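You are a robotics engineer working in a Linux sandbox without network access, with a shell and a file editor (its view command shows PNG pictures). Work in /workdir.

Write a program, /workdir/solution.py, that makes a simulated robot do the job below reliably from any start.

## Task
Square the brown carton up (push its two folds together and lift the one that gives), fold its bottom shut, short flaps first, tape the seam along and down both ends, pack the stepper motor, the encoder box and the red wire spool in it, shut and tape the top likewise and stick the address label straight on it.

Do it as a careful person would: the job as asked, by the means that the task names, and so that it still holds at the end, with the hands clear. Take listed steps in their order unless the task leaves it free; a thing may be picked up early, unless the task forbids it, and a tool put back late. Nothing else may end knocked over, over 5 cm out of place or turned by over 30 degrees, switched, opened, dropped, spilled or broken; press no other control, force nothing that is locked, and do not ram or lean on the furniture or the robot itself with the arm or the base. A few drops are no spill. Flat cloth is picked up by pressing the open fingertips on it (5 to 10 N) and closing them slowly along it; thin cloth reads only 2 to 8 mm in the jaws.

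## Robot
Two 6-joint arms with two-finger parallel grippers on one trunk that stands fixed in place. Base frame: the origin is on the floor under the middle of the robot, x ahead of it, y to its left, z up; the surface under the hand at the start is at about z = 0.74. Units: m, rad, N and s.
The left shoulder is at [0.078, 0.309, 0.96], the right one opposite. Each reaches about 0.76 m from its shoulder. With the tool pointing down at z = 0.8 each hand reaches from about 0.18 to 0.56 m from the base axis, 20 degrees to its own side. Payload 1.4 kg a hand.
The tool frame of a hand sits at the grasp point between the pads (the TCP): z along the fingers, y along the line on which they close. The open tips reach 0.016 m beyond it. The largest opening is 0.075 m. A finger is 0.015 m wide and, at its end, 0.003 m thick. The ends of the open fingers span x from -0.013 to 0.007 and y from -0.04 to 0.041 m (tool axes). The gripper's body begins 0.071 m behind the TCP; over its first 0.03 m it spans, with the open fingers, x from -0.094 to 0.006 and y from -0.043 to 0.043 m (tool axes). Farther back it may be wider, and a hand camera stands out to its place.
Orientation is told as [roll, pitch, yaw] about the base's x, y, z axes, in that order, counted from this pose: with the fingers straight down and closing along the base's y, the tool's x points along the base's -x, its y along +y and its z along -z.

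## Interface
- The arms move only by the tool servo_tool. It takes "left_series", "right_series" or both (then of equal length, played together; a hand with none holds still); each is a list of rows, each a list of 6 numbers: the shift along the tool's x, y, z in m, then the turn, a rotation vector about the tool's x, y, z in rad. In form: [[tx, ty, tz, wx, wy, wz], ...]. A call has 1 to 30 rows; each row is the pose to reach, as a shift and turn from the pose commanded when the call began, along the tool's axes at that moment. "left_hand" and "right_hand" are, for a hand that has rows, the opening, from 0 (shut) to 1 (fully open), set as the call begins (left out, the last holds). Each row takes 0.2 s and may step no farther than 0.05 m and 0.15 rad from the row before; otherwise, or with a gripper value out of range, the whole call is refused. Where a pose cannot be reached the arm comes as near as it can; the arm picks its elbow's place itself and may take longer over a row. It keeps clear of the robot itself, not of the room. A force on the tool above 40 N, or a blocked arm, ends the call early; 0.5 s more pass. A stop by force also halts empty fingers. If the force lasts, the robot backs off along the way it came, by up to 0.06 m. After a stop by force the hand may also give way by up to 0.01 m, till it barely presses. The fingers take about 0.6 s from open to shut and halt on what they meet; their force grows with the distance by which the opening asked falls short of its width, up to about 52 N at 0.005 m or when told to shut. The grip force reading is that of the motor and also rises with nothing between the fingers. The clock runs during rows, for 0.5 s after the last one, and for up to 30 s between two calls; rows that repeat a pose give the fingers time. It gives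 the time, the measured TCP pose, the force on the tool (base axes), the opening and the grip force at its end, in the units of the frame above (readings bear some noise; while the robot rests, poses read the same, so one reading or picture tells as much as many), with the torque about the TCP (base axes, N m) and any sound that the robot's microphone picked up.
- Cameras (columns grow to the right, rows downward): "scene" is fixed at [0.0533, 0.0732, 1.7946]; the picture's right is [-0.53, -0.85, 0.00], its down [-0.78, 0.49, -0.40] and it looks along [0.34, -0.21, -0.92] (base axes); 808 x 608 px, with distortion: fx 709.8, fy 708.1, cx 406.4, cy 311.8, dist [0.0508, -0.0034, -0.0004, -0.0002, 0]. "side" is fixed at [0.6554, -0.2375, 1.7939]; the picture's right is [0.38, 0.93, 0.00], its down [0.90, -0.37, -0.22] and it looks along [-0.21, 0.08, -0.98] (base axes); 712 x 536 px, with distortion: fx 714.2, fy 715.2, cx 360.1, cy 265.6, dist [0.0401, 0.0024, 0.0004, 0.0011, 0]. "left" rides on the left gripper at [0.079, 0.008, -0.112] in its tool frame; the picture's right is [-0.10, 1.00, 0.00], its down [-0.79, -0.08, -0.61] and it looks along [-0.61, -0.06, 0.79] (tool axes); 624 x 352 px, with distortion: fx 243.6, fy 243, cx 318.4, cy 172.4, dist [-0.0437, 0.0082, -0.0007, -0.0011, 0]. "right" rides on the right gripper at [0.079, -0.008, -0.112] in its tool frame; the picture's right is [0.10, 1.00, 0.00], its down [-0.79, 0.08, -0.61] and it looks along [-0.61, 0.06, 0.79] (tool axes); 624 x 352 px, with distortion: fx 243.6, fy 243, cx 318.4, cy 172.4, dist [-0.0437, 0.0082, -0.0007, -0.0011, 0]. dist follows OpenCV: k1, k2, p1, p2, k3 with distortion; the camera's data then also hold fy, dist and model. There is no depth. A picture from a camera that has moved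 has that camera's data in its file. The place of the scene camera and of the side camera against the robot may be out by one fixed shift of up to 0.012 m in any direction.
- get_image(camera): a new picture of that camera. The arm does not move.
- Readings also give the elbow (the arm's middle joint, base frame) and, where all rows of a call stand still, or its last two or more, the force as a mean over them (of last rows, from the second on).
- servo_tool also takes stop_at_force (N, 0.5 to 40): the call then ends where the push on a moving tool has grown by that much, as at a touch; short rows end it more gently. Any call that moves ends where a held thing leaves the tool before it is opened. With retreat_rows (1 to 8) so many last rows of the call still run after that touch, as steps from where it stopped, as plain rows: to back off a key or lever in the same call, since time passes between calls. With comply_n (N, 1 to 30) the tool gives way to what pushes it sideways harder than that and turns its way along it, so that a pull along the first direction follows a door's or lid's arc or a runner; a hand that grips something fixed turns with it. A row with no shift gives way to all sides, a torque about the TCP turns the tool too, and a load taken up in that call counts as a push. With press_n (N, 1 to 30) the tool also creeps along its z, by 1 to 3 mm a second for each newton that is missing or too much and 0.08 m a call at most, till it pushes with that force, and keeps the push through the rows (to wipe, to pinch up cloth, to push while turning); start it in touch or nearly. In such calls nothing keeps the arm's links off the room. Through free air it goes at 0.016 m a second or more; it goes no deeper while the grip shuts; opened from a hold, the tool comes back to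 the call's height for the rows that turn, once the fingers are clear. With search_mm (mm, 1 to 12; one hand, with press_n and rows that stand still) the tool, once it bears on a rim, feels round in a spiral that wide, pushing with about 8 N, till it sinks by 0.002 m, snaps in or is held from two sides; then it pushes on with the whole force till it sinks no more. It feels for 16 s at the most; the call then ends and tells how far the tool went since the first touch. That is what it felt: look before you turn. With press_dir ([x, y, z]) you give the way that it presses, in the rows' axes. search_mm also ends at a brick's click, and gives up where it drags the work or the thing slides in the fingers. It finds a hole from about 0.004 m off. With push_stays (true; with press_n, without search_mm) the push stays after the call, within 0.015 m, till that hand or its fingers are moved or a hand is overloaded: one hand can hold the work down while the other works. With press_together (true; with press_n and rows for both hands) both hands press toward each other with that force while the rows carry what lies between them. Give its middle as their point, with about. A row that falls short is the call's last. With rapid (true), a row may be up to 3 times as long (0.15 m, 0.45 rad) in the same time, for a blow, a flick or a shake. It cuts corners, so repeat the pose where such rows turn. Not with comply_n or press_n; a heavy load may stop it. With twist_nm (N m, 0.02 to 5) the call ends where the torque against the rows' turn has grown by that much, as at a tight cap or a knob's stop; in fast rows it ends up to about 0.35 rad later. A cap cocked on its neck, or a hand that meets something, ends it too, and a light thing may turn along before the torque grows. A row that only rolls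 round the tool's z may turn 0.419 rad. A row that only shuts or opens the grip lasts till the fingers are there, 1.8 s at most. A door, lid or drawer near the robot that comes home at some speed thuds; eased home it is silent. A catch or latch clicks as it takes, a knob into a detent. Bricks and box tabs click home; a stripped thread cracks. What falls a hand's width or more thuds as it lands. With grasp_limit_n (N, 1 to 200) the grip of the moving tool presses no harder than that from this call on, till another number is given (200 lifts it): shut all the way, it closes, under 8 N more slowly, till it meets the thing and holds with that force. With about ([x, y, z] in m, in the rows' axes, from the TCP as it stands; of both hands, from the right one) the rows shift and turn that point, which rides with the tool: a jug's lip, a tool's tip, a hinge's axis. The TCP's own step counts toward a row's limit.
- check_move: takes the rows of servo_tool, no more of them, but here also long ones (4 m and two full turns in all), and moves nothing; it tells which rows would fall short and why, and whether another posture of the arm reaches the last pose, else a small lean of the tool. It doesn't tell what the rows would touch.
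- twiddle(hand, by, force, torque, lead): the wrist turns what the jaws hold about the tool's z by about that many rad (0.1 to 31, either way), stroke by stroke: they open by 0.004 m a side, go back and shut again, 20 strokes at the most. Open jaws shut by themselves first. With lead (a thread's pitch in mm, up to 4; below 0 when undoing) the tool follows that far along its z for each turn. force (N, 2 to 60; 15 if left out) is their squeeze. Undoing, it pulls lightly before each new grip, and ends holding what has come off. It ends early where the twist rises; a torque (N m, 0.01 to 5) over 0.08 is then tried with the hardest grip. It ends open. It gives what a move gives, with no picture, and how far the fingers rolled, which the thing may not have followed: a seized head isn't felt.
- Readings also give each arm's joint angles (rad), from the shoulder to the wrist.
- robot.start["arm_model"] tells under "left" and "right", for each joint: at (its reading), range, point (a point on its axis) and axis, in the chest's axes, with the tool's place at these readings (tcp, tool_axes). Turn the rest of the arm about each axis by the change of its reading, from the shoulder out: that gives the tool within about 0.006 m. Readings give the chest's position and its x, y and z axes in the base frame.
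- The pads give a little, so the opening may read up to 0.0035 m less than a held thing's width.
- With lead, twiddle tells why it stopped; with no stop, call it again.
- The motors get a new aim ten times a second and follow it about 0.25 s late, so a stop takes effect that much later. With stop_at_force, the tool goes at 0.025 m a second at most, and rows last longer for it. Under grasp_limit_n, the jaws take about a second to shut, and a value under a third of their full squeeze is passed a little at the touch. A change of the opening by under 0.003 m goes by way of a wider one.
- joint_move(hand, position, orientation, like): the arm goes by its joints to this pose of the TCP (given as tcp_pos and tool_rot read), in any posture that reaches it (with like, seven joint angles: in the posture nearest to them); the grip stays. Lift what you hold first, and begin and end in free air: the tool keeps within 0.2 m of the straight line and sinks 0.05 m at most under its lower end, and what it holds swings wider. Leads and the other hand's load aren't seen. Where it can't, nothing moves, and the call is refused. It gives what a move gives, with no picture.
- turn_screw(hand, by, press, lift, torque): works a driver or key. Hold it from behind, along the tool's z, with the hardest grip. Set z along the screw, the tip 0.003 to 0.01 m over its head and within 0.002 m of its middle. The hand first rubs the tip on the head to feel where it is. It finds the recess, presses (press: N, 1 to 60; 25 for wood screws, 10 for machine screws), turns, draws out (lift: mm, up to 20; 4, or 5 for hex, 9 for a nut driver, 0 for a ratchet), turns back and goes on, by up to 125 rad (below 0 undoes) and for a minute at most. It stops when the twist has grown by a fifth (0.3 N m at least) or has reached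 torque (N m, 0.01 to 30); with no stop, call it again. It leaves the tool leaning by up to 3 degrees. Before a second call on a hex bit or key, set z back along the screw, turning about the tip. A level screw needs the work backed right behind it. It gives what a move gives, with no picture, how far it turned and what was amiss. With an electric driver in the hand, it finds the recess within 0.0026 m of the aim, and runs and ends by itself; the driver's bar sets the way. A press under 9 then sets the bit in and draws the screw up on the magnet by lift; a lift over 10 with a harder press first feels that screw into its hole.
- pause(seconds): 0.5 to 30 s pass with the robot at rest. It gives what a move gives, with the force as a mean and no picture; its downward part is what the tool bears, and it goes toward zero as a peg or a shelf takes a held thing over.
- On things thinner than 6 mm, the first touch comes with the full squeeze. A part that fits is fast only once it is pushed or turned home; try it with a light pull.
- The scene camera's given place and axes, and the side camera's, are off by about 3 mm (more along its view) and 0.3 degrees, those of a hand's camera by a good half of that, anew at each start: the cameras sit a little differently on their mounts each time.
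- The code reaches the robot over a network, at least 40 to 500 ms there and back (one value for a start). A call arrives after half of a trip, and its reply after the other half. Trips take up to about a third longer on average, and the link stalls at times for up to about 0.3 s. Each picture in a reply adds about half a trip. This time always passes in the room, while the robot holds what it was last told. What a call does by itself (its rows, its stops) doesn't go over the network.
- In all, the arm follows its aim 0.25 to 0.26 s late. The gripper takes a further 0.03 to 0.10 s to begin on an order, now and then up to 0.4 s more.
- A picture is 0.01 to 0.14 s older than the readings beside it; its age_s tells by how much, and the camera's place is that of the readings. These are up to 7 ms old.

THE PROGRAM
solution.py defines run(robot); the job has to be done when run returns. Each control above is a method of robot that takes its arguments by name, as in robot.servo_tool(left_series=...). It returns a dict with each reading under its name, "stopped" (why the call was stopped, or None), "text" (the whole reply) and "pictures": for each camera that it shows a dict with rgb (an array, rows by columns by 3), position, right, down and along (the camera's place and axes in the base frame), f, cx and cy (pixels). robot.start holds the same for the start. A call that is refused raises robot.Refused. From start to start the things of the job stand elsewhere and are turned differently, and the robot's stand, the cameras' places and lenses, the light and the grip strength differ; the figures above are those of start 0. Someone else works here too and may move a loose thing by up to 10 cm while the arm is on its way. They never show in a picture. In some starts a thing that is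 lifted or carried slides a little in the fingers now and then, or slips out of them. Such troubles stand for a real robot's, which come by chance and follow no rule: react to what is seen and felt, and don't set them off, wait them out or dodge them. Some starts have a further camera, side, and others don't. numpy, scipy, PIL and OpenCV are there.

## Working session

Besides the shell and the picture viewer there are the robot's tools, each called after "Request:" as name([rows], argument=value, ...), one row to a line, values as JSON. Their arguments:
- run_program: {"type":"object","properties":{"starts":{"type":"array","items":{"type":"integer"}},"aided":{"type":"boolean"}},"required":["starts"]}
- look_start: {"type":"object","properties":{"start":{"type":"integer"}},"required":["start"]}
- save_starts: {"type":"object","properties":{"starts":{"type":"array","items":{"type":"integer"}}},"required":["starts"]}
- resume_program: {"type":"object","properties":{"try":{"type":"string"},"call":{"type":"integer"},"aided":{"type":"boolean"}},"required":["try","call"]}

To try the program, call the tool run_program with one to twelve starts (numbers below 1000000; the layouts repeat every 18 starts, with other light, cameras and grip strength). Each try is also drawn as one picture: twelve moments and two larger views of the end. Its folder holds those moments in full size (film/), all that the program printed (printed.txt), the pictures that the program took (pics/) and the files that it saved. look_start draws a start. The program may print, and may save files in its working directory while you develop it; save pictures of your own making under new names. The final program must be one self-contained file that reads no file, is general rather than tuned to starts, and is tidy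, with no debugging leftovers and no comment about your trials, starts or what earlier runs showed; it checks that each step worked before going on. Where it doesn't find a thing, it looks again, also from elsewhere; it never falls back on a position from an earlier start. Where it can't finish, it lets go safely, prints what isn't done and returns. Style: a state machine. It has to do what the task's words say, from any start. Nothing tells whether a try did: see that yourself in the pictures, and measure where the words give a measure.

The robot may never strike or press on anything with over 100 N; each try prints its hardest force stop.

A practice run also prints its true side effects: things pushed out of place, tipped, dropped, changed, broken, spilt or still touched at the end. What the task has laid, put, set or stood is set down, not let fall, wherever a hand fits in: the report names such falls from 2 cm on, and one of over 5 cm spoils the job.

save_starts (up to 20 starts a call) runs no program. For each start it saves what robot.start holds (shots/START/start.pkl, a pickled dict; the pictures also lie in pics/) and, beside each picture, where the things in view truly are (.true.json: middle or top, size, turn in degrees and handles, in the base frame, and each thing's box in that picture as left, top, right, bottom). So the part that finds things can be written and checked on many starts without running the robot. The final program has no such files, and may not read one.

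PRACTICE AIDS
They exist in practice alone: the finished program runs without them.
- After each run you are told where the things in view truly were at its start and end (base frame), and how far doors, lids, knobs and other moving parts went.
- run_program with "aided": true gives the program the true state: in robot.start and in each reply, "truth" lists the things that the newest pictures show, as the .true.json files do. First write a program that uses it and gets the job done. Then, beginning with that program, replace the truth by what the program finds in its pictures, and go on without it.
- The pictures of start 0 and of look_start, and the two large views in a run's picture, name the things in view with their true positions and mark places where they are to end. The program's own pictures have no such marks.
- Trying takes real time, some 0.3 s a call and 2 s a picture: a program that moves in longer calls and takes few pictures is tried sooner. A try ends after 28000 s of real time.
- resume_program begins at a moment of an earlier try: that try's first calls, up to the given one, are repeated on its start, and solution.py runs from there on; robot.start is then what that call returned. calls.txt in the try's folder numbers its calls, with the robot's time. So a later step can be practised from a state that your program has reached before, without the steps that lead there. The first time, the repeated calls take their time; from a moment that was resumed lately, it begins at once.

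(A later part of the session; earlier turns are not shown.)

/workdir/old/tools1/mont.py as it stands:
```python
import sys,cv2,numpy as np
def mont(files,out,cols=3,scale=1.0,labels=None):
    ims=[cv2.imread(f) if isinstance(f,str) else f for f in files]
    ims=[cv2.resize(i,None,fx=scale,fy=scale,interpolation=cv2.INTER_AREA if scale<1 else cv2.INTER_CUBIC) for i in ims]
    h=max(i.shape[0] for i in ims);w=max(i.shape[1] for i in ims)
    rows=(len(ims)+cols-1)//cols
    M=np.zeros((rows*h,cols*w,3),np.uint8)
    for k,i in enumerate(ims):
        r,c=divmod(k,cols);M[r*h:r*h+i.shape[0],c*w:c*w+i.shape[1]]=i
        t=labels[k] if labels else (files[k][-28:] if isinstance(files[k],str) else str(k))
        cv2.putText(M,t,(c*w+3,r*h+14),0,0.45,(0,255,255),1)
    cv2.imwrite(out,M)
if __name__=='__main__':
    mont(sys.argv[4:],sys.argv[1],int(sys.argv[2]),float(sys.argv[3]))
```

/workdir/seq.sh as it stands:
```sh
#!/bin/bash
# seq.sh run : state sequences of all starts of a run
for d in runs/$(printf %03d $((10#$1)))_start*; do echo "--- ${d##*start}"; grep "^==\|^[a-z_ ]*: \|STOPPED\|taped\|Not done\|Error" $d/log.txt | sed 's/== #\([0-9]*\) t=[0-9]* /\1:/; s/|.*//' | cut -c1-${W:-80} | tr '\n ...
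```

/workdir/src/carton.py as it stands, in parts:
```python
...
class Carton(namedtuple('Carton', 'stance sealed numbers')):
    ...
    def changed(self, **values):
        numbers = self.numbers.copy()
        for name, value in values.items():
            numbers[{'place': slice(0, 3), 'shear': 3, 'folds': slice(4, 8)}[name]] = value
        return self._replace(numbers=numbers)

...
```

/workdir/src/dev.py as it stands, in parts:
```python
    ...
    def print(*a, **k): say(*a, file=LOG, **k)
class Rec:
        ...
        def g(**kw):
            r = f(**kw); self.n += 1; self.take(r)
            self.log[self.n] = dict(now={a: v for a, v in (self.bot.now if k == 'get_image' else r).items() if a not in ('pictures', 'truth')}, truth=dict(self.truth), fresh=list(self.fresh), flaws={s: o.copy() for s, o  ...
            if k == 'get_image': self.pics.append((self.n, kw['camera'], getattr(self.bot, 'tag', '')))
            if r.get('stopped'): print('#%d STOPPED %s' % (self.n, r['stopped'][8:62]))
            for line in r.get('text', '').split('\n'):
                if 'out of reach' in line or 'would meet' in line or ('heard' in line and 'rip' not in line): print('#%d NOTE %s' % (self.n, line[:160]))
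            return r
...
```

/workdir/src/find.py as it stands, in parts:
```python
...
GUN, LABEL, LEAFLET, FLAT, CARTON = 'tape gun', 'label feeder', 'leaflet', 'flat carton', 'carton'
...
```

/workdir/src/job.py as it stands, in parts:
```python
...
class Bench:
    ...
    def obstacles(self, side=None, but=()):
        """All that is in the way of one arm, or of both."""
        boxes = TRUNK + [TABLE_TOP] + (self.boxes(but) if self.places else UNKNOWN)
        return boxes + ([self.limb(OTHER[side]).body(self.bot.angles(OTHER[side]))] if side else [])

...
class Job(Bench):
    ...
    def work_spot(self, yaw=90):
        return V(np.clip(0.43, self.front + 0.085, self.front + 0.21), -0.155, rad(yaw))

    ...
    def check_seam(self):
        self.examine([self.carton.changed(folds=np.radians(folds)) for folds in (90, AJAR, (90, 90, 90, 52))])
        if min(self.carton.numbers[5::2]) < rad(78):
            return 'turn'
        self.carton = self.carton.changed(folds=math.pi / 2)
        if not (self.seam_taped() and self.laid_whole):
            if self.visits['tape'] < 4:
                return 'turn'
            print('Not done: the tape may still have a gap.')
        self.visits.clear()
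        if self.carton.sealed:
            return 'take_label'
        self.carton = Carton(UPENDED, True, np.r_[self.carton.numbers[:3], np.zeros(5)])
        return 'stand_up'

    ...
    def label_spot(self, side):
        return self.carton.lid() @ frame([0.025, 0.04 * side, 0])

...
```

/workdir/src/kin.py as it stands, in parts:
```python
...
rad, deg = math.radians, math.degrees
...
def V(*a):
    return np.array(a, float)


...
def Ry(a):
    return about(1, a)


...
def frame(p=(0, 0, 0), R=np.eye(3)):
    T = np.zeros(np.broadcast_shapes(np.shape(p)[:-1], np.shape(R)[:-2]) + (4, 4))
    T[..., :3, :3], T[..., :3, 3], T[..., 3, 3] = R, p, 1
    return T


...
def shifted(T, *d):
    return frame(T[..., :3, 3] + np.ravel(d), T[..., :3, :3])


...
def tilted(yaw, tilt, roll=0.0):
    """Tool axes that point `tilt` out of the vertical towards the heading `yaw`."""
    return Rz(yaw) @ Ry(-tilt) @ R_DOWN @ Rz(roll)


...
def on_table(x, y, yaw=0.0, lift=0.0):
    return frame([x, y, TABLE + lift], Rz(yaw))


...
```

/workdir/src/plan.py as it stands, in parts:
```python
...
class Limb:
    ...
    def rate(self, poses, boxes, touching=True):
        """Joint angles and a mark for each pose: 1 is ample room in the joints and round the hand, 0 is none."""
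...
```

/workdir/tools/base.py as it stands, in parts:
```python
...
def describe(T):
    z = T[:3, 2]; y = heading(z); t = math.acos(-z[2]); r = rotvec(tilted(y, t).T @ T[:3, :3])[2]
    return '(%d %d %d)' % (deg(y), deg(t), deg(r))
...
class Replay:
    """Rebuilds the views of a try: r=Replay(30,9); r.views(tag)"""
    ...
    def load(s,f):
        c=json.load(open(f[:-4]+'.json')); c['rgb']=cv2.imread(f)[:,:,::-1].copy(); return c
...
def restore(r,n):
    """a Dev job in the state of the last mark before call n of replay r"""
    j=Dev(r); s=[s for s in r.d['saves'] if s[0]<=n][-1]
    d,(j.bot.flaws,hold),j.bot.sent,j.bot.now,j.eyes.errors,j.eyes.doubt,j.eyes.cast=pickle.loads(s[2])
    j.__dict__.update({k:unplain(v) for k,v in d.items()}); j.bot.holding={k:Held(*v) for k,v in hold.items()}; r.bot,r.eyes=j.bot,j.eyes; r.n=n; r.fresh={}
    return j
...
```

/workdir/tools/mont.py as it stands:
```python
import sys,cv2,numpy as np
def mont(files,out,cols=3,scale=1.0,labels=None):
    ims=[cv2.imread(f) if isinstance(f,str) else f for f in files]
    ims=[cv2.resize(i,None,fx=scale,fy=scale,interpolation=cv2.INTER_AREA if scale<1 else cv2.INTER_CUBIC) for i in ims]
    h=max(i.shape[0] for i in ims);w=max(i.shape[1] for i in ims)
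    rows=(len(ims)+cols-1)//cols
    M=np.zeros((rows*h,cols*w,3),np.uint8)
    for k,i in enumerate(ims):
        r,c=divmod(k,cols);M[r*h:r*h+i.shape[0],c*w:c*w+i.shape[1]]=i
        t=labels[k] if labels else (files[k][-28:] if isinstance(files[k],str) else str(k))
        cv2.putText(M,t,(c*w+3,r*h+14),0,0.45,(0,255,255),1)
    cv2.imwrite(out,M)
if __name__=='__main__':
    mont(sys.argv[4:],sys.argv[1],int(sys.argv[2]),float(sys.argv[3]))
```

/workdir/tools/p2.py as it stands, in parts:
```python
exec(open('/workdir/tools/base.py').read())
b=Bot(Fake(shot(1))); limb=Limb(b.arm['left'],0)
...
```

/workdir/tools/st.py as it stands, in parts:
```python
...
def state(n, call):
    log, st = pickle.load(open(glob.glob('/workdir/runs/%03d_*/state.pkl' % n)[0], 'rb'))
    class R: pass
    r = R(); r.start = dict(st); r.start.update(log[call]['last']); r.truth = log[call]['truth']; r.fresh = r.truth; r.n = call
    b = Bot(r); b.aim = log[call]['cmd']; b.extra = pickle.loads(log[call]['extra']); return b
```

```bash
cd /workdir; cat > tools/p3.py <<'EOF'
exec(open('/workdir/tools/base.py').read())
for st in (12,7,13,16,15):
    r=Replay(50,st); n=[s[0] for s in r.d['saves'] if s[1]=='take_label'][0]; j=restore(r,n+3); c0=j.carton
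    print(st,'label',j.places[LABEL],'carton',c0.numbers[:3],'front',j.front)
    L=on_table(*j.places[LABEL])
    poses = np.array([frame([.046, 0, .075], tilted(math.pi + rad(turn), rad(tilt), rad(roll))) for turn in (0, -12, 12, -24, 24, -36, 36) for tilt in (75, 70, 65) for roll in (90, -90)])
    for place in [None,c0.numbers[:3]]+[V(x,y,rad(yaw)) for x in (j.work_spot()[0],j.work_spot()[0]-.03) for y in (-.155,-.2,-.24) for yaw in (90,110)]:
        j.carton=c0.changed(place=place) if place is not None else None
        limb, boxes = j.limb('left', 0.03), j.obstacles(None, [LABEL])
        marks = np.min([limb.rate(shifted(L @ poses, back * L[:3, 0]), boxes, False)[1] for back in (0, 0.04)], 0)
        k=np.argmax(np.minimum(marks, 0.6) - 0.006 * np.arange(len(poses))); g=poses[k]
        lay=''
        if j.carton:
            R = Ry(rad(-17)) @ g[:3, :3]
            lay=[round(j.limb('left', 0).rate([j.label_spot(side) @ frame([x, 0, z], R) for x, z in ((.03, .07), (.035, .035), (.046, .014), (.086, .014), (.11, .075))], j.obstacles(None, [LABEL]))[1].min(),2) for side in (-1,1)]
        print('   ',place,describe(g),'%.2f'%marks[k],lay)
EOF
python3 tools/p3.py
```

```text
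12 label [ 0.57  -0.004  3.507] carton [ 0.43  -0.158  2.162] front 0.27300000000000013
    None (180 75 89) 1.00 
    [ 0.43  -0.158  2.162] (168 65 -89) -0.46 [np.float64(1.0), np.float64(1.0)]
    [ 0.43  -0.155  1.571] (168 65 89) -0.71 [np.float64(-2.38), np.float64(-1.95)]
    [ 0.43  -0.155  1.92 ] (180 65 89) -0.67 [np.float64(0.29), np.float64(0.83)]
    [ 0.43  -0.2    1.571] (156 65 -89) 0.22 [np.float64(-10.31), np.float64(-2.39)]
    [ 0.43 -0.2   1.92] (144 65 -89) 0.46 [np.float64(-4.52), np.float64(0.26)]
    [ 0.43  -0.24   1.571] (144 75 89) 0.84 [np.float64(-7.71), np.float64(-3.59)]
    [ 0.43 -0.24  1.92] (144 75 89) 0.62 [np.float64(-1.35), np.float64(-0.51)]
    [ 0.4   -0.155  1.571] (144 65 -89) 0.08 [np.float64(-10.75), np.float64(-2.63)]
    [ 0.4   -0.155  1.92 ] (168 65 -89) -0.49 [np.float64(1.0), np.float64(1.0)]
    [ 0.4   -0.2    1.571] (156 65 -89) 0.22 [np.float64(-7.19), np.float64(0.24)]
    [ 0.4  -0.2   1.92] (156 65 -89) 0.22 [np.float64(1.0), np.float64(0.59)]
    [ 0.4   -0.24   1.571] (144 75 89) 0.79 [np.float64(-4.58), np.float64(-3.36)]
    [ 0.4  -0.24  1.92] (144 75 -89) 1.00 [np.float64(-0.89), np.float64(-0.4)]
7 label [ 0.614 -0.082  3.218] carton [ 0.433 -0.157  2.17 ] front 0.27300000000000013
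    None (180 75 89) 1.00 
    [ 0.433 -0.157  2.17 ] (144 70 -89) -0.33 [np.float64(0.92), np.float64(-0.07)]
    [ 0.43  -0.155  1.571] (168 65 -89) -0.50 [np.float64(-2.55), np.float64(1.0)]
    [ 0.43  -0.155  1.92 ] (180 65 -89) -0.73 [np.float64(1.0), np.float64(1.0)]
    [ 0.43  -0.2    1.571] (144 65 -89) 0.22 [np.float64(-16.65), np.float64(-8.02)]
    [ 0.43 -0.2   1.92] (144 65 -89) 0.22 [np.float64(-4.54), np.float64(0.26)]
    [ 0.43  -0.24   1.571] (144 65 -89) 0.73 [np.float64(-19.19), np.float64(-10.54)]
    [ 0.43 -0.24  1.92] (144 65 -89) 0.49 [np.float64(-6.59), np.float64(-1.35)]
    [ 0.4   -0.155  1.571] (180 65 -89) -0.64 [np.float64(1.0), np.float64(1.0)]
    [ 0.4   -0.155  1.92 ] (144 65 -89) 0.09 [np.float64(0.27), np.float64(0.26)]
    [ 0.4   -0.2    1.571] (156 65 -89) 0.22 [np.float64(-7.21), np.float64(0.23)]
    [ 0.4  -0.2   1.92] (156 65 -89) 0.22 [np.float64(1.0), np.float64(0.59)]
    [ 0.4   -0.24   1.571] (144 65 -89) 0.72 [np.float64(-15.8), np.float64(-7.62)]
    [ 0.4  -0.24  1.92] (168 65 -89) 0.22 [np.float64(1.0), np.float64(1.0)]
13 label [ 0.659 -0.031  3.181] carton [ 0.428 -0.157  2.162] front 0.29800000000000015
    None (180 75 89) 1.00 
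    [ 0.428 -0.157  2.162] (180 65 -89) 0.22 [np.float64(1.0), np.float64(1.0)]
    [ 0.43  -0.155  1.571] (168 65 -89) 0.19 [np.float64(-2.53), np.float64(1.0)]
    [ 0.43  -0.155  1.92 ] (180 65 -89) 0.21 [np.float64(1.0), np.float64(1.0)]
    [ 0.43  -0.2    1.571] (144 75 -89) 1.00 [np.float64(-16.0), np.float64(-6.93)]
    [ 0.43 -0.2   1.92] (144 65 -89) 0.74 [np.float64(-4.51), np.float64(0.26)]
    [ 0.43  -0.24   1.571] (168 65 -89) 0.82 [np.float64(-6.81), np.float64(0.24)]
    [ 0.43 -0.24  1.92] (156 75 -89) 0.72 [np.float64(0.91), np.float64(-0.07)]
    [ 0.4   -0.155  1.571] (168 65 -89) 0.22 [np.float64(0.28), np.float64(1.0)]
    [ 0.4   -0.155  1.92 ] (180 65 -89) 0.22 [np.float64(1.0), np.float64(1.0)]
    [ 0.4   -0.2    1.571] (144 75 -89) 1.00 [np.float64(-12.45), np.float64(-3.84)]
    [ 0.4  -0.2   1.92] (144 65 -89) 0.58 [np.float64(-1.63), np.float64(0.26)]
    [ 0.4   -0.24   1.571] (168 65 -89) 0.79 [np.float64(-4.01), np.float64(1.0)]
    [ 0.4  -0.24  1.92] (180 65 89) 0.64 [np.float64(0.84), np.float64(1.0)]
16 label [0.577 0.055 3.644] carton [ 0.431 -0.157  2.191] front 0.2680000000000001
    None (180 75 89) 0.92 
    [ 0.431 -0.157  2.191] (156 65 -89) 0.22 [np.float64(1.0), np.float64(0.59)]
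    [ 0.43  -0.155  1.571] (156 65 -89) 0.22 [np.float64(-8.11), np.float64(-0.18)]
    [ 0.43  -0.155  1.92 ] (156 65 -89) 0.22 [np.float64(1.0), np.float64(0.59)]
    [ 0.43  -0.2    1.571] (144 75 89) 0.60 [np.float64(-5.94), np.float64(-3.4)]
    [ 0.43 -0.2   1.92] (144 75 -89) 0.90 [np.float64(-1.99), np.float64(-0.4)]
    [ 0.43  -0.24   1.571] (180 70 89) 0.60 [np.float64(-0.64), np.float64(-0.25)]
    [ 0.43 -0.24  1.92] (156 75 89) 1.00 [np.float64(-0.3), np.float64(0.29)]
    [ 0.4   -0.155  1.571] (156 65 -89) 0.22 [np.float64(-4.99), np.float64(0.59)]
    [ 0.4   -0.155  1.92 ] (156 65 -89) 0.22 [np.float64(1.0), np.float64(0.59)]
    [ 0.4   -0.2    1.571] (144 75 89) 0.59 [np.float64(-3.59), np.float64(-3.56)]
    [ 0.4  -0.2   1.92] (144 65 -89) 0.83 [np.float64(-1.63), np.float64(0.26)]
    [ 0.4   -0.24   1.571] (180 70 89) 0.59 [np.float64(-0.5), np.float64(-0.09)]
    [ 0.4  -0.24  1.92] (180 65 89) 0.57 [np.float64(0.85), np.float64(1.0)]
15 label [0.627 0.051 3.382] carton [ 0.433 -0.157  2.193] front 0.31800000000000017
    None (180 75 89) 1.00 
    [ 0.433 -0.157  2.193] (144 65 -89) 0.55 [np.float64(1.0), np.float64(0.26)]
    [ 0.43  -0.155  1.571] (144 75 -89) 0.85 [np.float64(-13.88), np.float64(-4.9)]
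    [ 0.43  -0.155  1.92 ] (144 65 -89) 0.77 [np.float64(-2.62), np.float64(0.26)]
    [ 0.43  -0.2    1.571] (168 75 89) 0.80 [np.float64(-1.79), np.float64(-1.29)]
    [ 0.43 -0.2   1.92] (156 75 -89) 0.99 [np.float64(0.91), np.float64(-0.07)]
    [ 0.43  -0.24   1.571] (180 75 89) 1.00 [np.float64(-0.48), np.float64(-0.11)]
    [ 0.43 -0.24  1.92] (180 75 89) 1.00 [np.float64(0.86), np.float64(1.0)]
    [ 0.4   -0.155  1.571] (144 75 -89) 0.78 [np.float64(-10.38), np.float64(-1.83)]
    [ 0.4   -0.155  1.92 ] (144 65 -89) 0.59 [np.float64(0.28), np.float64(0.26)]
    [ 0.4   -0.2    1.571] (168 75 89) 0.73 [np.float64(-1.61), np.float64(-1.07)]
    [ 0.4  -0.2   1.92] (168 75 89) 0.84 [np.float64(0.31), np.float64(0.83)]
    [ 0.4   -0.24   1.571] (180 75 89) 1.00 [np.float64(-0.35), np.float64(0.05)]
    [ 0.4  -0.24  1.92] (180 75 89) 1.00 [np.float64(0.97), np.float64(1.0)]
```

```bash
cd /workdir; cat > tools/e1.py <<'EOF'
import sys,glob,cv2,numpy as np
run=sys.argv[1]; ims=[]
import pickle
for s in sys.argv[2:]:
    d='/workdir/runs/%s_start%s'%(run,s); st=pickle.load(open(d+'/state.pkl','rb'))
    files=sorted(f for f in glob.glob(d+'/pics/*.png') if '/000_' not in f)
    ks=[k for k,p in enumerate(st['pics']) if p[2]=='check_label'][:2]
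    for k in ks:
        im=cv2.imread(files[k]).astype(np.float32); im=np.clip(im*130/im.mean(),0,255).astype(np.uint8)[70:250,210:430]
        ims.append(cv2.putText(cv2.resize(im,None,fx=1.4,fy=1.4,interpolation=cv2.INTER_CUBIC),s,(3,16),0,.6,(0,255,255),2))
ims+=[ims[0]*0]*(-len(ims)%6)
cv2.imwrite('/workdir/v/a.png',np.vstack([np.hstack(ims[i:i+6]) for i in range(0,len(ims),6)]))
EOF
python3 tools/e1.py 050 7 8 9 11 13 14 15 16 17
```

```text
(no output)
```

View /workdir/v/a.png

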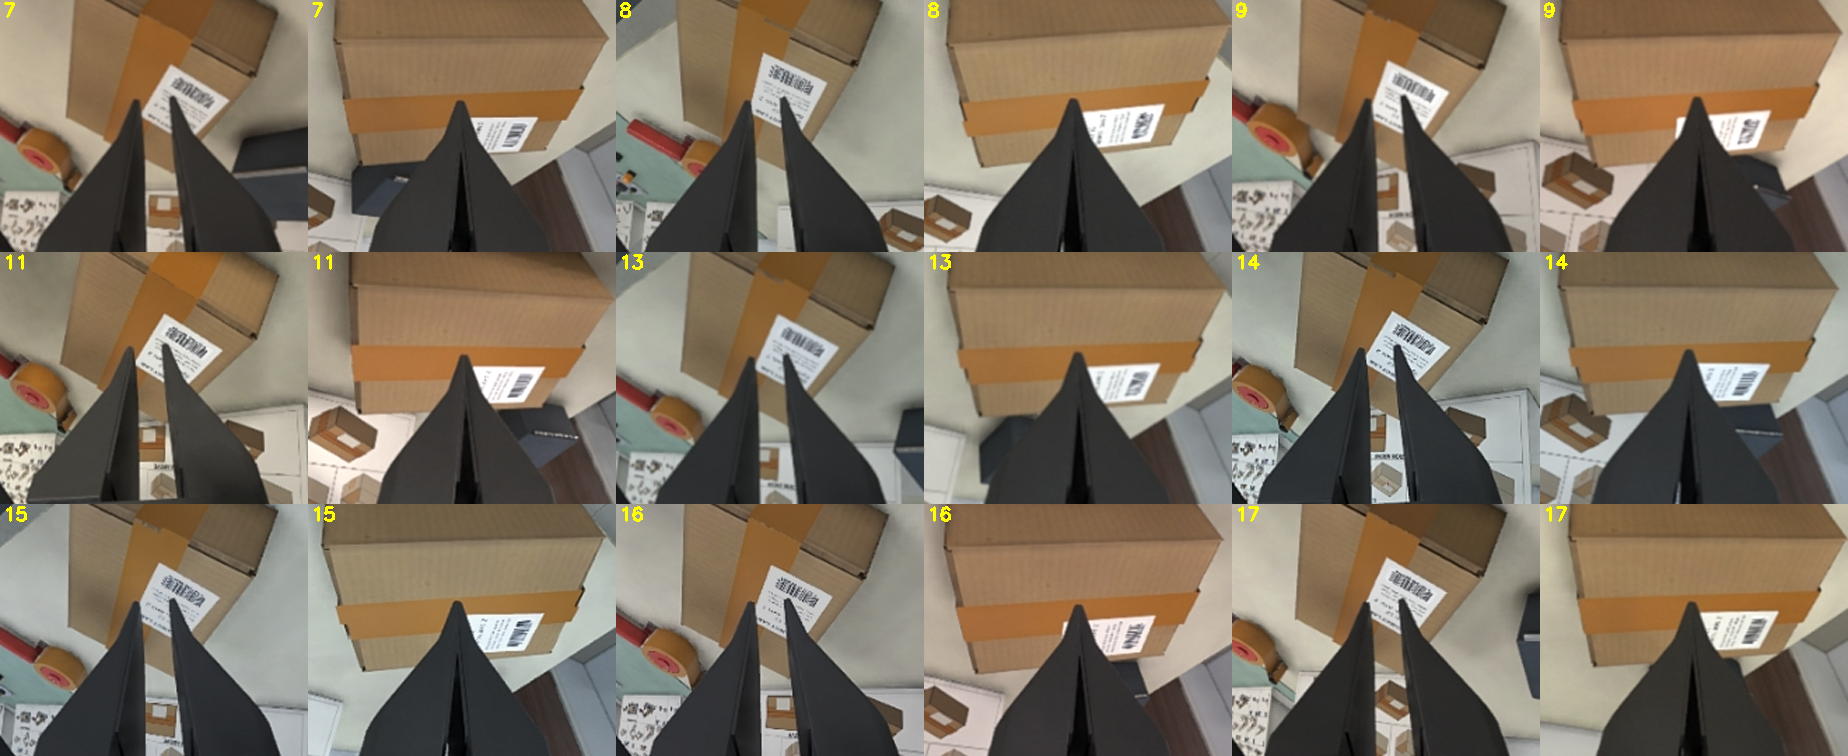

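```bash
cd /workdir; ls v | head -50
```

```text
a.png
b.png
cal.pkl
```

```bash
cd /workdir; python3 - <<'EOF'
import cv2,glob,numpy as np
f=sorted(glob.glob('runs/050_start12/film/*'))
print(f)
im=cv2.imread(f[-1]); print(im.shape)
import pickle
st=pickle.load(open('runs/050_start12/state.pkl','rb'))
files=sorted(f for f in glob.glob('runs/050_start12/pics/*.png') if '/000_' not in f)
ims=[cv2.imread(files[k]) for k,p in enumerate(st['pics']) if p[2]=='survey' and p[1] in('left','right')][:8]
cv2.imwrite('v/a.png',np.vstack([np.hstack(ims[i:i+2]) for i in range(0,4,2)]))
EOF
```

```text
['runs/050_start12/film/00_0s.png', 'runs/050_start12/film/01_37s.png', 'runs/050_start12/film/02_80s.png', 'runs/050_start12/film/03_119s.png', 'runs/050_start12/film/04_166s.png', 'runs/050_start12/film/05_234s.png', 'runs/050_start12/film/06_338s.png', 'runs/050_start12/film/07_474s.png', 'runs/050_start12/film/08_665s.png', 'runs/050_start12/film/09_777s.png', 'runs/050_start12/film/10_910s.png', 'runs/050_start12/film/11_1060s.png']
(400, 640, 3)
```

View /workdir/v/a.png

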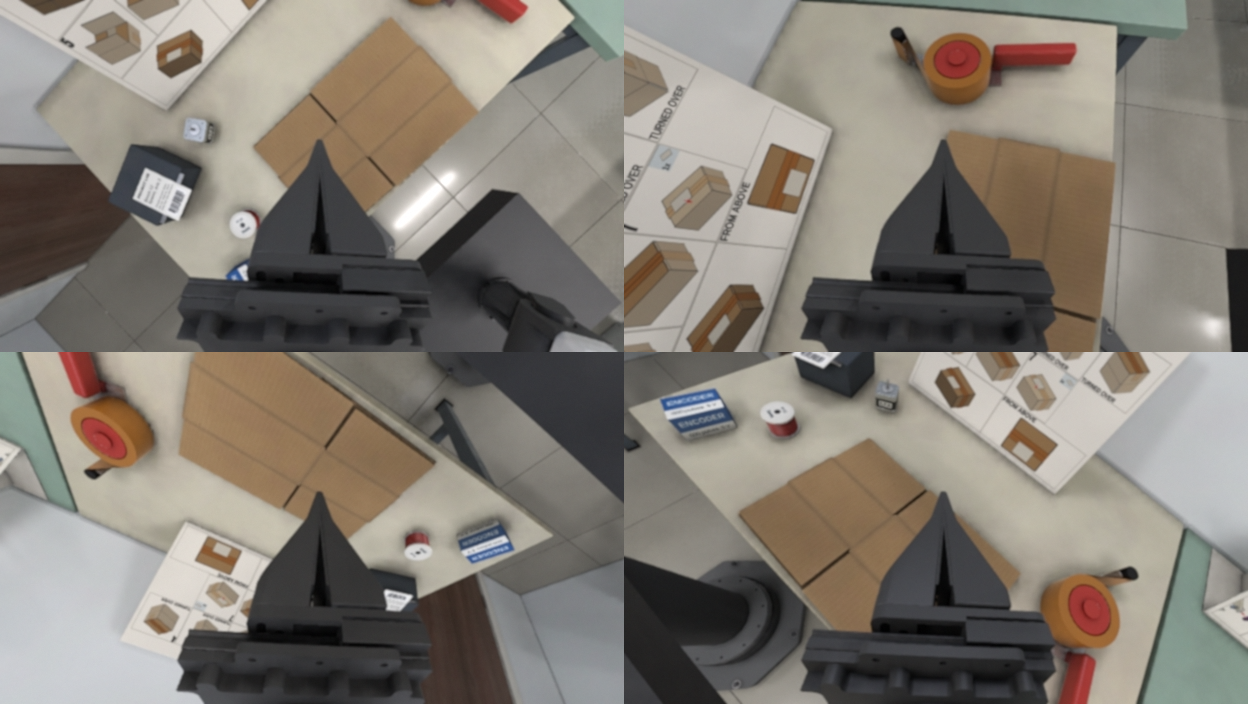

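```bash
cd /workdir; for s in 7 11 13 8; do echo "== $s"; grep -A8 "== .* check_seam" runs/050_start$s/log.txt | grep "fit carton\|seam \|^==" | cut -c1-150 | grep -B3 "seam [0-9]\|turn" | grep -v "^--\|check_seam\|take_gun" | head -14; done; cat tools/pics.py
```

```text
== 7
#264 fit carton share 0.85 err 2,-1,1 [-1 87 91 90 58]=
== #264 t=593 turn
#275 fit carton share 0.79 err 1,-2,0 [ 0 87 90 90 56]=
#317 fit carton share 0.84 err 1,-1,1 [ 0 87 91 89 90]=
#317 seam 40 [91, 95, 97, 101, 104, 106, 109, 110, 112, 113] |l 347,-15,995 lag 1,0,5 F 1,0,-1 |r 366,-304,1001 lag 0,1,4 F 3,-6,-1 |=
== #323 t=736 stand_up
#556 fit carton share 0.86 err -2,-2,0 [ 1 90 89 87 90]C503,-109,787 y-56 t90 bb:90 bt:90 ft:90 lb:89 lt:90 rb:89 rt:90 rw:89 
#556 seam 40 [93, 96, 101, 106, 108, 111, 113, 114, 114, 115] |l 390,-19,939 lag -1,-1,2 F 3,-1,0 |r 375,-305,927 lag 1,3,2 F 2,-7,-3 |=
== 11
#279 fit carton share 0.82 err -4,1,0 [ 0 86 89 88 87]=
#279 seam 40 [51, 55, 61, 63, 69, 83, 99, 110, 114, 115] |l 311,-21,1008 lag 1,0,2 F -1,0,-2 |r 334,-283,1029 lag -1,1,0 F 2,-3,-1 |=
== #279 t=577 turn
#337 fit carton share 0.77 err -4,1,0 [ 0 85 88 87 85]C311,-198,866 y-60 t90 bb:90 fb:90 lb:90 rb:90 rw:89 
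#337 seam 40 [52, 56, 62, 64, 68, 91, 98, 110, 114, 117] |l 310,-18,1007 lag 0,0,3 F 3,-2,1 |r 333,-280,1030 lag -2,2,0 F 1,-3,2 |=
== #337 t=690 turn
#394 fit carton share 0.79 err -4,1,0 [ 0 86 90 88 86]C327,-206,866 y-55 t90 bb:90 fb:90 lb:90 rb:90 rw:89 
#394 seam 40 [64, 68, 73, 75, 77, 81, 93, 105, 114, 116] |l 310,-19,1007 lag 0,1,3 F 2,-1,0 |r 332,-280,1028 lag -2,2,2 F 2,-5,0 |=
== #394 t=802 turn
#452 fit carton share 0.46 err -22,-17,-16 [12 85 84 90 96]C380,-220,866 y-39 t90 bb:90 fb:90 lb:90 rb:90 rw:89 
#452 fit carton share 0.86 err -4,2,0 [ 0 87 88 89 89]=
#452 seam 40 [88, 91, 92, 93, 94, 94, 96, 100, 106, 109] |l 350,-16,1015 lag 1,1,2 F 1,-1,0 |r 346,-279,1029 lag -2,1,1 F -2,3,-2 |=
== #452 t=911 stand_up
#675 fit carton share 0.86 err -7,0,0 [ 1 87 89 88 90]C459,-116,787 y-60 t90 bb:90 bt:90 ft:90 lb:89 lt:90 rb:89 rt:90 rw:89 
== 13
#211 fit carton share 0.87 err 0,-3,0 [-3 87 91 92 56]=
== #211 t=458 turn
#222 fit carton share 0.84 err -1,-3,0 [-3 88 90 92 55]=
#265 fit carton share 0.84 err -1,-3,0 [-3 88 86 91 88]=
#265 seam 40 [99, 103, 106, 107, 107, 108, 109, 110, 110, 112] |l 355,-11,998 lag -1,-1,4 F 2,0,-1 |r 373,-296,1003 lag -2,1,2 F 3,-3,-1 |=
== #271 t=594 stand_up
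#513 fit carton share 0.93 err -4,-3,0 [ 3 91 88 88 90]C498,-106,787 y-56 t90 bb:90 bt:90 fb:90 ft:90 lb:89 lt:90 rt:90 rw:87 
#513 seam 40 [94, 97, 100, 104, 107, 110, 112, 113, 114, 114] |l 381,-23,939 lag -1,0,4 F 2,0,-1 |r 357,-330,953 lag 0,1,4 F 1,-3,-2 |=
== 8
#230 fit carton share 0.88 err 5,0,0 [ 1 87 56 88 49]=
== #230 t=519 turn
#241 fit carton share 0.86 err 4,0,1 [ 1 87 55 87 49]=
#283 fit carton share 0.88 err 3,-1,1 [ 1 87 90 87 88]=
#283 seam 40 [88, 90, 92, 94, 95, 100, 103, 108, 113, 113] |l 385,-18,999 lag -1,0,1 F -1,0,-1 |r 403,-305,1002 lag -1,1,2 F 0,0,-1 |=
== #289 t=646 stand_up
#517 fit carton share 0.88 err 1,-1,0 [-2 87 89 91 88]C522,-106,787 y-51 t90 bb:90 bt:90 fb:90 ft:90 lb:89 lt:89 rt:89 rw:91 
#517 seam 40 [85, 88, 92, 93, 97, 103, 108, 111, 113, 114] |l 394,-15,930 lag 0,-1,4 F 0,0,-1 |r 397,-327,953 lag -6,2,3 F 4,-5,-3 |=
import pickle,glob,sys,subprocess
# pics.py RUN START cols scale state[:i,j] ...
r='runs/%s_start%s'%(sys.argv[1],sys.argv[2]); s=pickle.load(open(r+'/state.pkl','rb')); f=sorted(glob.glob(r+'/pics/*.png'),key=lambda p:int(p.split('/')[-1].split('_')[0]))
f=[x for x in f if not x.split('/')[-1].startswith('000')]
out=[]
for a in sys.argv[5:]:
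    st,_,idx=a.partition(':'); l=[f[i] for i,p in enumerate(s['pics']) if p[2]==st and i<len(f)]
    print(st,len(l)); out+=[l[int(i)] for i in idx.split(',')] if idx else l
subprocess.run(['python3','tools/mont.py','v/a.png',sys.argv[3],sys.argv[4]]+out)
```

```bash
cd /workdir; python3 tools/pics.py 050 11 3 0.9 check_seam:0,1,2,4,6,7; cp v/a.png v/b.png; python3 tools/pics.py 050 7 2 0.9 check_seam:0,1,2,3; python3 - <<'EOF'
import cv2,numpy as np
a=cv2.imread('/workdir/v/b.png'); b=cv2.imread('/workdir/v/a.png'); b=cv2.copyMakeBorder(b,0,0,0,a.shape[1]-b.shape[1],0); cv2.imwrite('/workdir/v/a.png',np.vstack([a,b]))
EOF
awk '/^== #.* tape$/{n++} n==1' runs/050_start11/log.txt | head -34 | cut -c1-140
```

```text
check_seam 10
check_seam 6
== #233 t=484 tape
#235 fit carton share 0.80 err -1,-3,0 [ 0 87 48 84 52]=
#238 roll aim -156,-48 lean 86 at -155,1,-49 F -5,-3,-3 err 0,1,-7 |C309,-198,866 y-60 t90 bb:49 fb:51 lb:87 rb:87 rw:90 
#241 held |l 367,-146,916 lag -27,43,-73 F -1,0,14 |r 484,-301,1058 lag 9,0,34 F 2,-2,-2 |C309,-198,866 y-60 t90 bb:90 fb:90 lb:90 rb:90 rw:
#242 roll aim -120,-48 lean 86 at -120,1,-46 F -6,0,-3 err -3,1,-5 |=
#243 roll aim -126,-30 lean 86 at -125,2,-34 F -4,1,-7 err -3,1,-5 rip|=
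#244 roll aim -126,-12 lean 86 at -125,1,-12 F -3,2,-6 err -3,1,-5 |=
#245 roll aim -126,28 lean 86 at -128,-3,31 F 2,1,-7 err 0,0,-5 rip|=
#246 roll aim -103,28 lean 85 at -102,-2,29 F 0,1,-5 err -1,0,-5 |=
#247 roll aim -103,16 lean 84 at -101,0,18 F 0,1,2 err 0,-1,-3 rip|=
#248 roll aim -70,16 lean 80 at -83,2,18 F 0,-1,9 err -3,0,-2 rip|=
#248 beside (-110 75 -14) 0.860 0.079 0.377 |l 367,-146,916 lag -27,43,-73 F 0,0,11 |r 430,-211,1127 lag -16,2,-47 F 1,1,9 |=
#251 beside |l 385,-57,914 lag -8,30,-83 F 1,1,17 |r 430,-211,1127 lag -17,2,-47 F 0,-2,6 |=
#252 roll aim -20,16 lean 75 at -22,0,16 F -1,-1,5 err -3,0,-2 rip|=
#253 roll aim 20,16 lean 66 at 20,2,15 F -1,-1,5 err -5,0,-2 rip|=
#254 roll aim 60,16 lean 55 at 57,4,15 F -3,2,2 err -8,1,-2 rip|=
#255 roll aim 90,16 lean 46 at 88,1,14 F -2,2,3 err -8,0,-1 rip|=
#256 roll aim 100,16 lean 42 at 103,-1,15 F -5,1,0 err -7,-1,-2 rip|=
#257 roll aim 108,16 lean 36 at 113,-2,15 F -3,2,-3 err -8,-1,-2 |=
#258 roll aim 112,14 lean 36 at 114,-2,14 F 0,2,-2 err -7,-1,-1 |=
#259 roll aim 116,12 lean 36 at 124,-2,8 F 0,1,-3 err -7,-1,-2 |=
#260 roll aim 120,10 lean 36 at 130,-2,1 F -5,3,-6 err -7,-2,-2 |=
#261 roll aim 124,8 lean 36 at 130,-1,-3 F 1,0,-4 err -7,-1,-2 |=
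#262 roll aim 126,-12 lean 28 at 125,0,-12 F 2,2,-3 err -4,-2,2 rip|=
#263 roll aim 126,-30 lean 28 at 126,0,-28 F 6,2,-1 err -4,-3,3 |=
#264 roll aim 126,-40 lean 28 at 126,2,-39 F 3,1,-2 err -5,-3,3 rip|=
#265 roll aim 126,-48 lean 28 at 126,1,-46 F 6,2,-2 err -5,-3,2 rip|=
#266 roll aim 126,-45 lean 42 at 125,-2,-47 F 0,1,-6 err -4,-1,-3 |=
#267 NOTE heard: snap
#267 roll aim 126,-45 lean 52 at 126,-2,-45 F 4,-3,-7 err -3,-1,-3 snap|=
#267 taped [(2, 0), (8, 0), (3, 0)] 52 |l 385,-57,915 lag -8,31,-84 F 0,0,15 |r 282,45,1043 lag 9,-25,12 F 0,5,-7 |=
#268 roll aim -200,60 lean 80 at -200,4,57 F 3,1,-9 err 2,-1,-5 |=
== #269 t=554 return_gun
#269 gun () 1.000 0 |l 385,-58,953 lag 1,1,3 F -1,-1,-2 |r 491,-317,1169 lag 6,0,34 F -1,1,-5 |=
```

View /workdir/v/a.png

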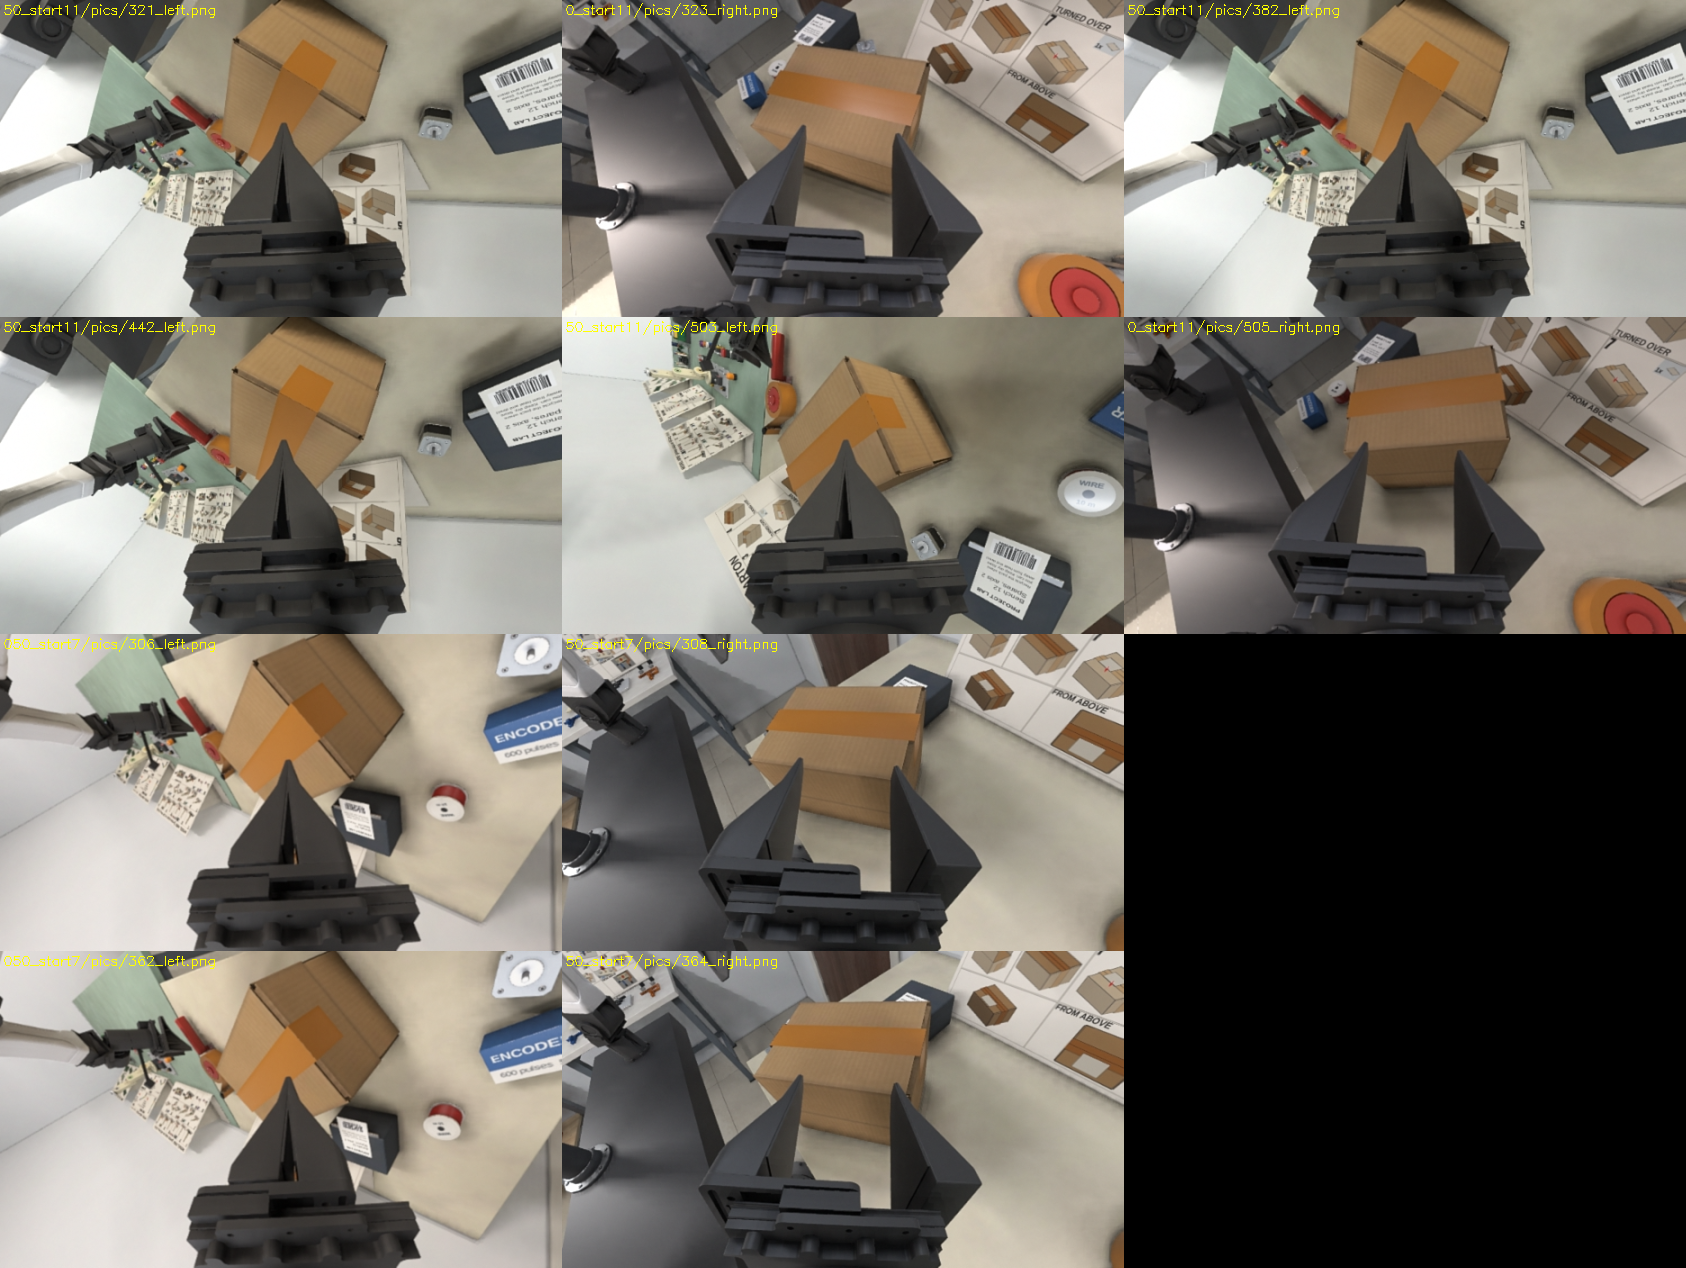

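```bash
cd /workdir; for s in 7 11 17; do echo "== $s"; grep -B12 "the near flap is not held" runs/050_start$s/log.txt | cut -c1-190 | grep -v "pins\|^==" | tail -9; done; ./seq.sh 50 | cut -c1-700 | grep -A1 "start17\|17:" | head -5
```

```text
== 7
#149 pinned |l 466,-63,912 lag -43,29,-84 F -1,2,12 |r 377,-239,922 lag -29,-8,-39 F 1,-1,14 |C348,-152,866 y-88 t90 lb:77 rb:79 rw:87 
#153 claw |l 461,-65,899 lag -39,31,-72 F 1,-2,10 |r 417,-232,919 lag 8,-21,-44 F -1,0,11 |C361,-154,866 y-87 t90 bt:8 fb:66 lb:118 rb:106 rw:87 
#155 left on |l 399,-132,930 lag -9,16,-32 F 2,-2,5 |r 418,-232,918 lag 7,-20,-44 F -3,2,11 |C363,-154,866 y-87 t90 fb:67 ft:-3 lb:89 rb:106 rw:88 
#157 out |l 393,-123,918 lag -3,8,-21 F -2,0,2 |r 443,-319,975 lag -1,1,2 F 6,-6,1 |C389,-165,866 y-91 t90 fb:36 lb:83 rb:88 rw:92 
#158 flat |l 398,-130,911 lag -24,35,-65 F -2,2,12 |r 443,-319,975 lag -1,1,3 F 0,0,0 |C398,-174,866 y-92 t90 fb:36 ft:-4 lb:83 rb:88 rw:92 
#160 fit carton share 0.54 err -7,2,0 [ -2  90 -10  90  90]=
#160 fit carton share 0.55 err -7,2,-1 [-2 90 -9 90 90]=
#162 fit carton share 0.83 err -6,1,0 [ 2 90 -9 90 90]=
fold_far: the near flap is not held flat
== 11
#161 pinned |l 412,-65,902 lag -34,34,-71 F 0,0,11 |r 322,-236,914 lag -21,-10,-27 F 0,0,12 |C305,-154,866 y-89 t90 lb:118 rb:114 rw:89 
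#165 claw |l 415,-65,901 lag -37,34,-70 F 0,0,10 |r 368,-230,919 lag 10,-22,-40 F -5,4,10 |C310,-155,866 y-88 t90 bt:4 fb:67 lb:118 rb:105 rw:88 
#167 left on |l 351,-132,934 lag -7,18,-34 F 0,-1,6 |r 369,-230,919 lag 9,-22,-40 F -4,4,9 |C312,-155,866 y-89 t90 fb:68 ft:-2 lb:88 rb:105 rw:89 
#169 out |l 344,-124,921 lag 0,11,-22 F -1,0,3 |r 393,-316,976 lag 0,-1,2 F 1,0,-2 |C340,-156,866 y-98 t90 fb:37 lb:83 rb:88 rw:92 
#170 flat |l 346,-132,914 lag -17,41,-65 F 0,0,12 |r 393,-316,975 lag 0,-1,2 F 2,0,0 |C347,-157,866 y-98 t90 fb:36 ft:-5 lb:83 rb:88 rw:92 
#172 fit carton share 0.62 err -11,-1,0 [ 0 90 -9 90 90]=
#172 fit carton share 0.62 err -11,-1,0 [ 0 90 -9 90 90]=
#174 fit carton share 0.79 err -13,-1,0 [ 1 90 -9 90 90]=
fold_far: the near flap is not held flat
== 17
#290 released |l 431,-8,861 lag 1,2,4 F -3,-2,-1 |r 421,-298,867 lag 0,-2,-2 F -4,4,1 |C348,-144,866 y-93 t90 lb:68 rb:71 rw:87 
#294 fit carton share 0.81 err 0,-5,0 [-2 83  1 87 42]=
#297 pinned |l 463,-69,900 lag -31,30,-71 F -1,1,12 |r 363,-234,912 lag -25,-8,-30 F 3,-4,13 |C348,-145,866 y-93 t90 lb:118 rb:115 rw:87 
#301 claw |l 467,-69,899 lag -35,31,-71 F 0,1,11 |r 407,-231,921 lag 9,-20,-45 F -8,7,11 |C357,-148,866 y-91 t90 bt:3 fb:63 lb:118 rb:102 rw:87 
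#303 left on |l 394,-127,929 lag -2,12,-30 F -3,2,5 |r 412,-232,918 lag 5,-20,-42 F -4,2,10 |C363,-148,866 y-91 t90 fb:65 ft:-5 lb:89 rb:106 rw:88 
#305 out |l 391,-122,914 lag 0,7,-16 F -1,1,2 |r 430,-318,976 lag -1,-1,2 F 3,-4,0 |C388,-158,866 y-97 t90 fb:35 lb:82 rb:88 rw:92 
#306 flat |l 377,-97,853 lag -1,5,-7 F -8,6,1 |r 430,-318,976 lag -1,-1,1 F 1,0,0 |C393,-158,866 y-98 t90 fb:35 lb:82 rb:88 rw:92 
#308 fit carton share 0.83 err -2,-2,-1 [ 0 90 -3 90 90]=
fold_far: the near flap is not held flat
0:survey 20:make_room 39:make_room 58:make_room 58:align 68:align 72:raise_fold 87:square_up 103:square_up 107:stand_up 113:stand_up 117:fold_short 126:fold_long 138:fold_far 144:turn 154:turn 158:take_gun 167:tape #199 taped [(2, 0), (9, 0), (3, 0)] 52  201:return_gun 207:check_seam 211:turn 211:take_gun 220:tape #253 taped [(2, 0), (8, 0), (3, 0)] 52  255:return_gun 261:check_seam 265:stand_up 271:stand_up 281:stand_up 285:flare 297:pack 317:pack 335:pack 353:pack pack: the red wire spool could not be set down 381:pack 391:pack 415:pack 419:fold_short 428:fold_long 440:fold_far 446:turn 456:turn 460:take_gun 469:tape #501 taped [(3, 0), (8, 0), (4, 0)] 52  503:return_gun 509:check_seam 513
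--- 14
--
0:survey 20:make_room 39:make_room 58:make_room 58:align #66 STOPPED in row 13 (left hand): the force on the tool passed it 71:align #81 STOPPED in row 11 (left hand): the force on the tool passed it 85:align 98:align 102:raise_fold 117:square_up 133:square_up 137:stand_up 143:stand_up 147:fold_short 156:fold_long 162:fold_long 178:fold_far 184:turn 194:turn 198:take_gun 207:tape #208 STOPPED in row 1 (right hand): the held thing left the tool; t tape: a move ended early: stopped in row 1 (right hand): the held thing left the 213:turn 217:take_gun 226:tape #257 taped [(2, 0), (8, 0), (3, 0)] 52  259:return_gun 266:check_seam 270:stand_up 276:stand_up 286:stand_up 290:flare 302:pack 320:pack 
--- 17
```

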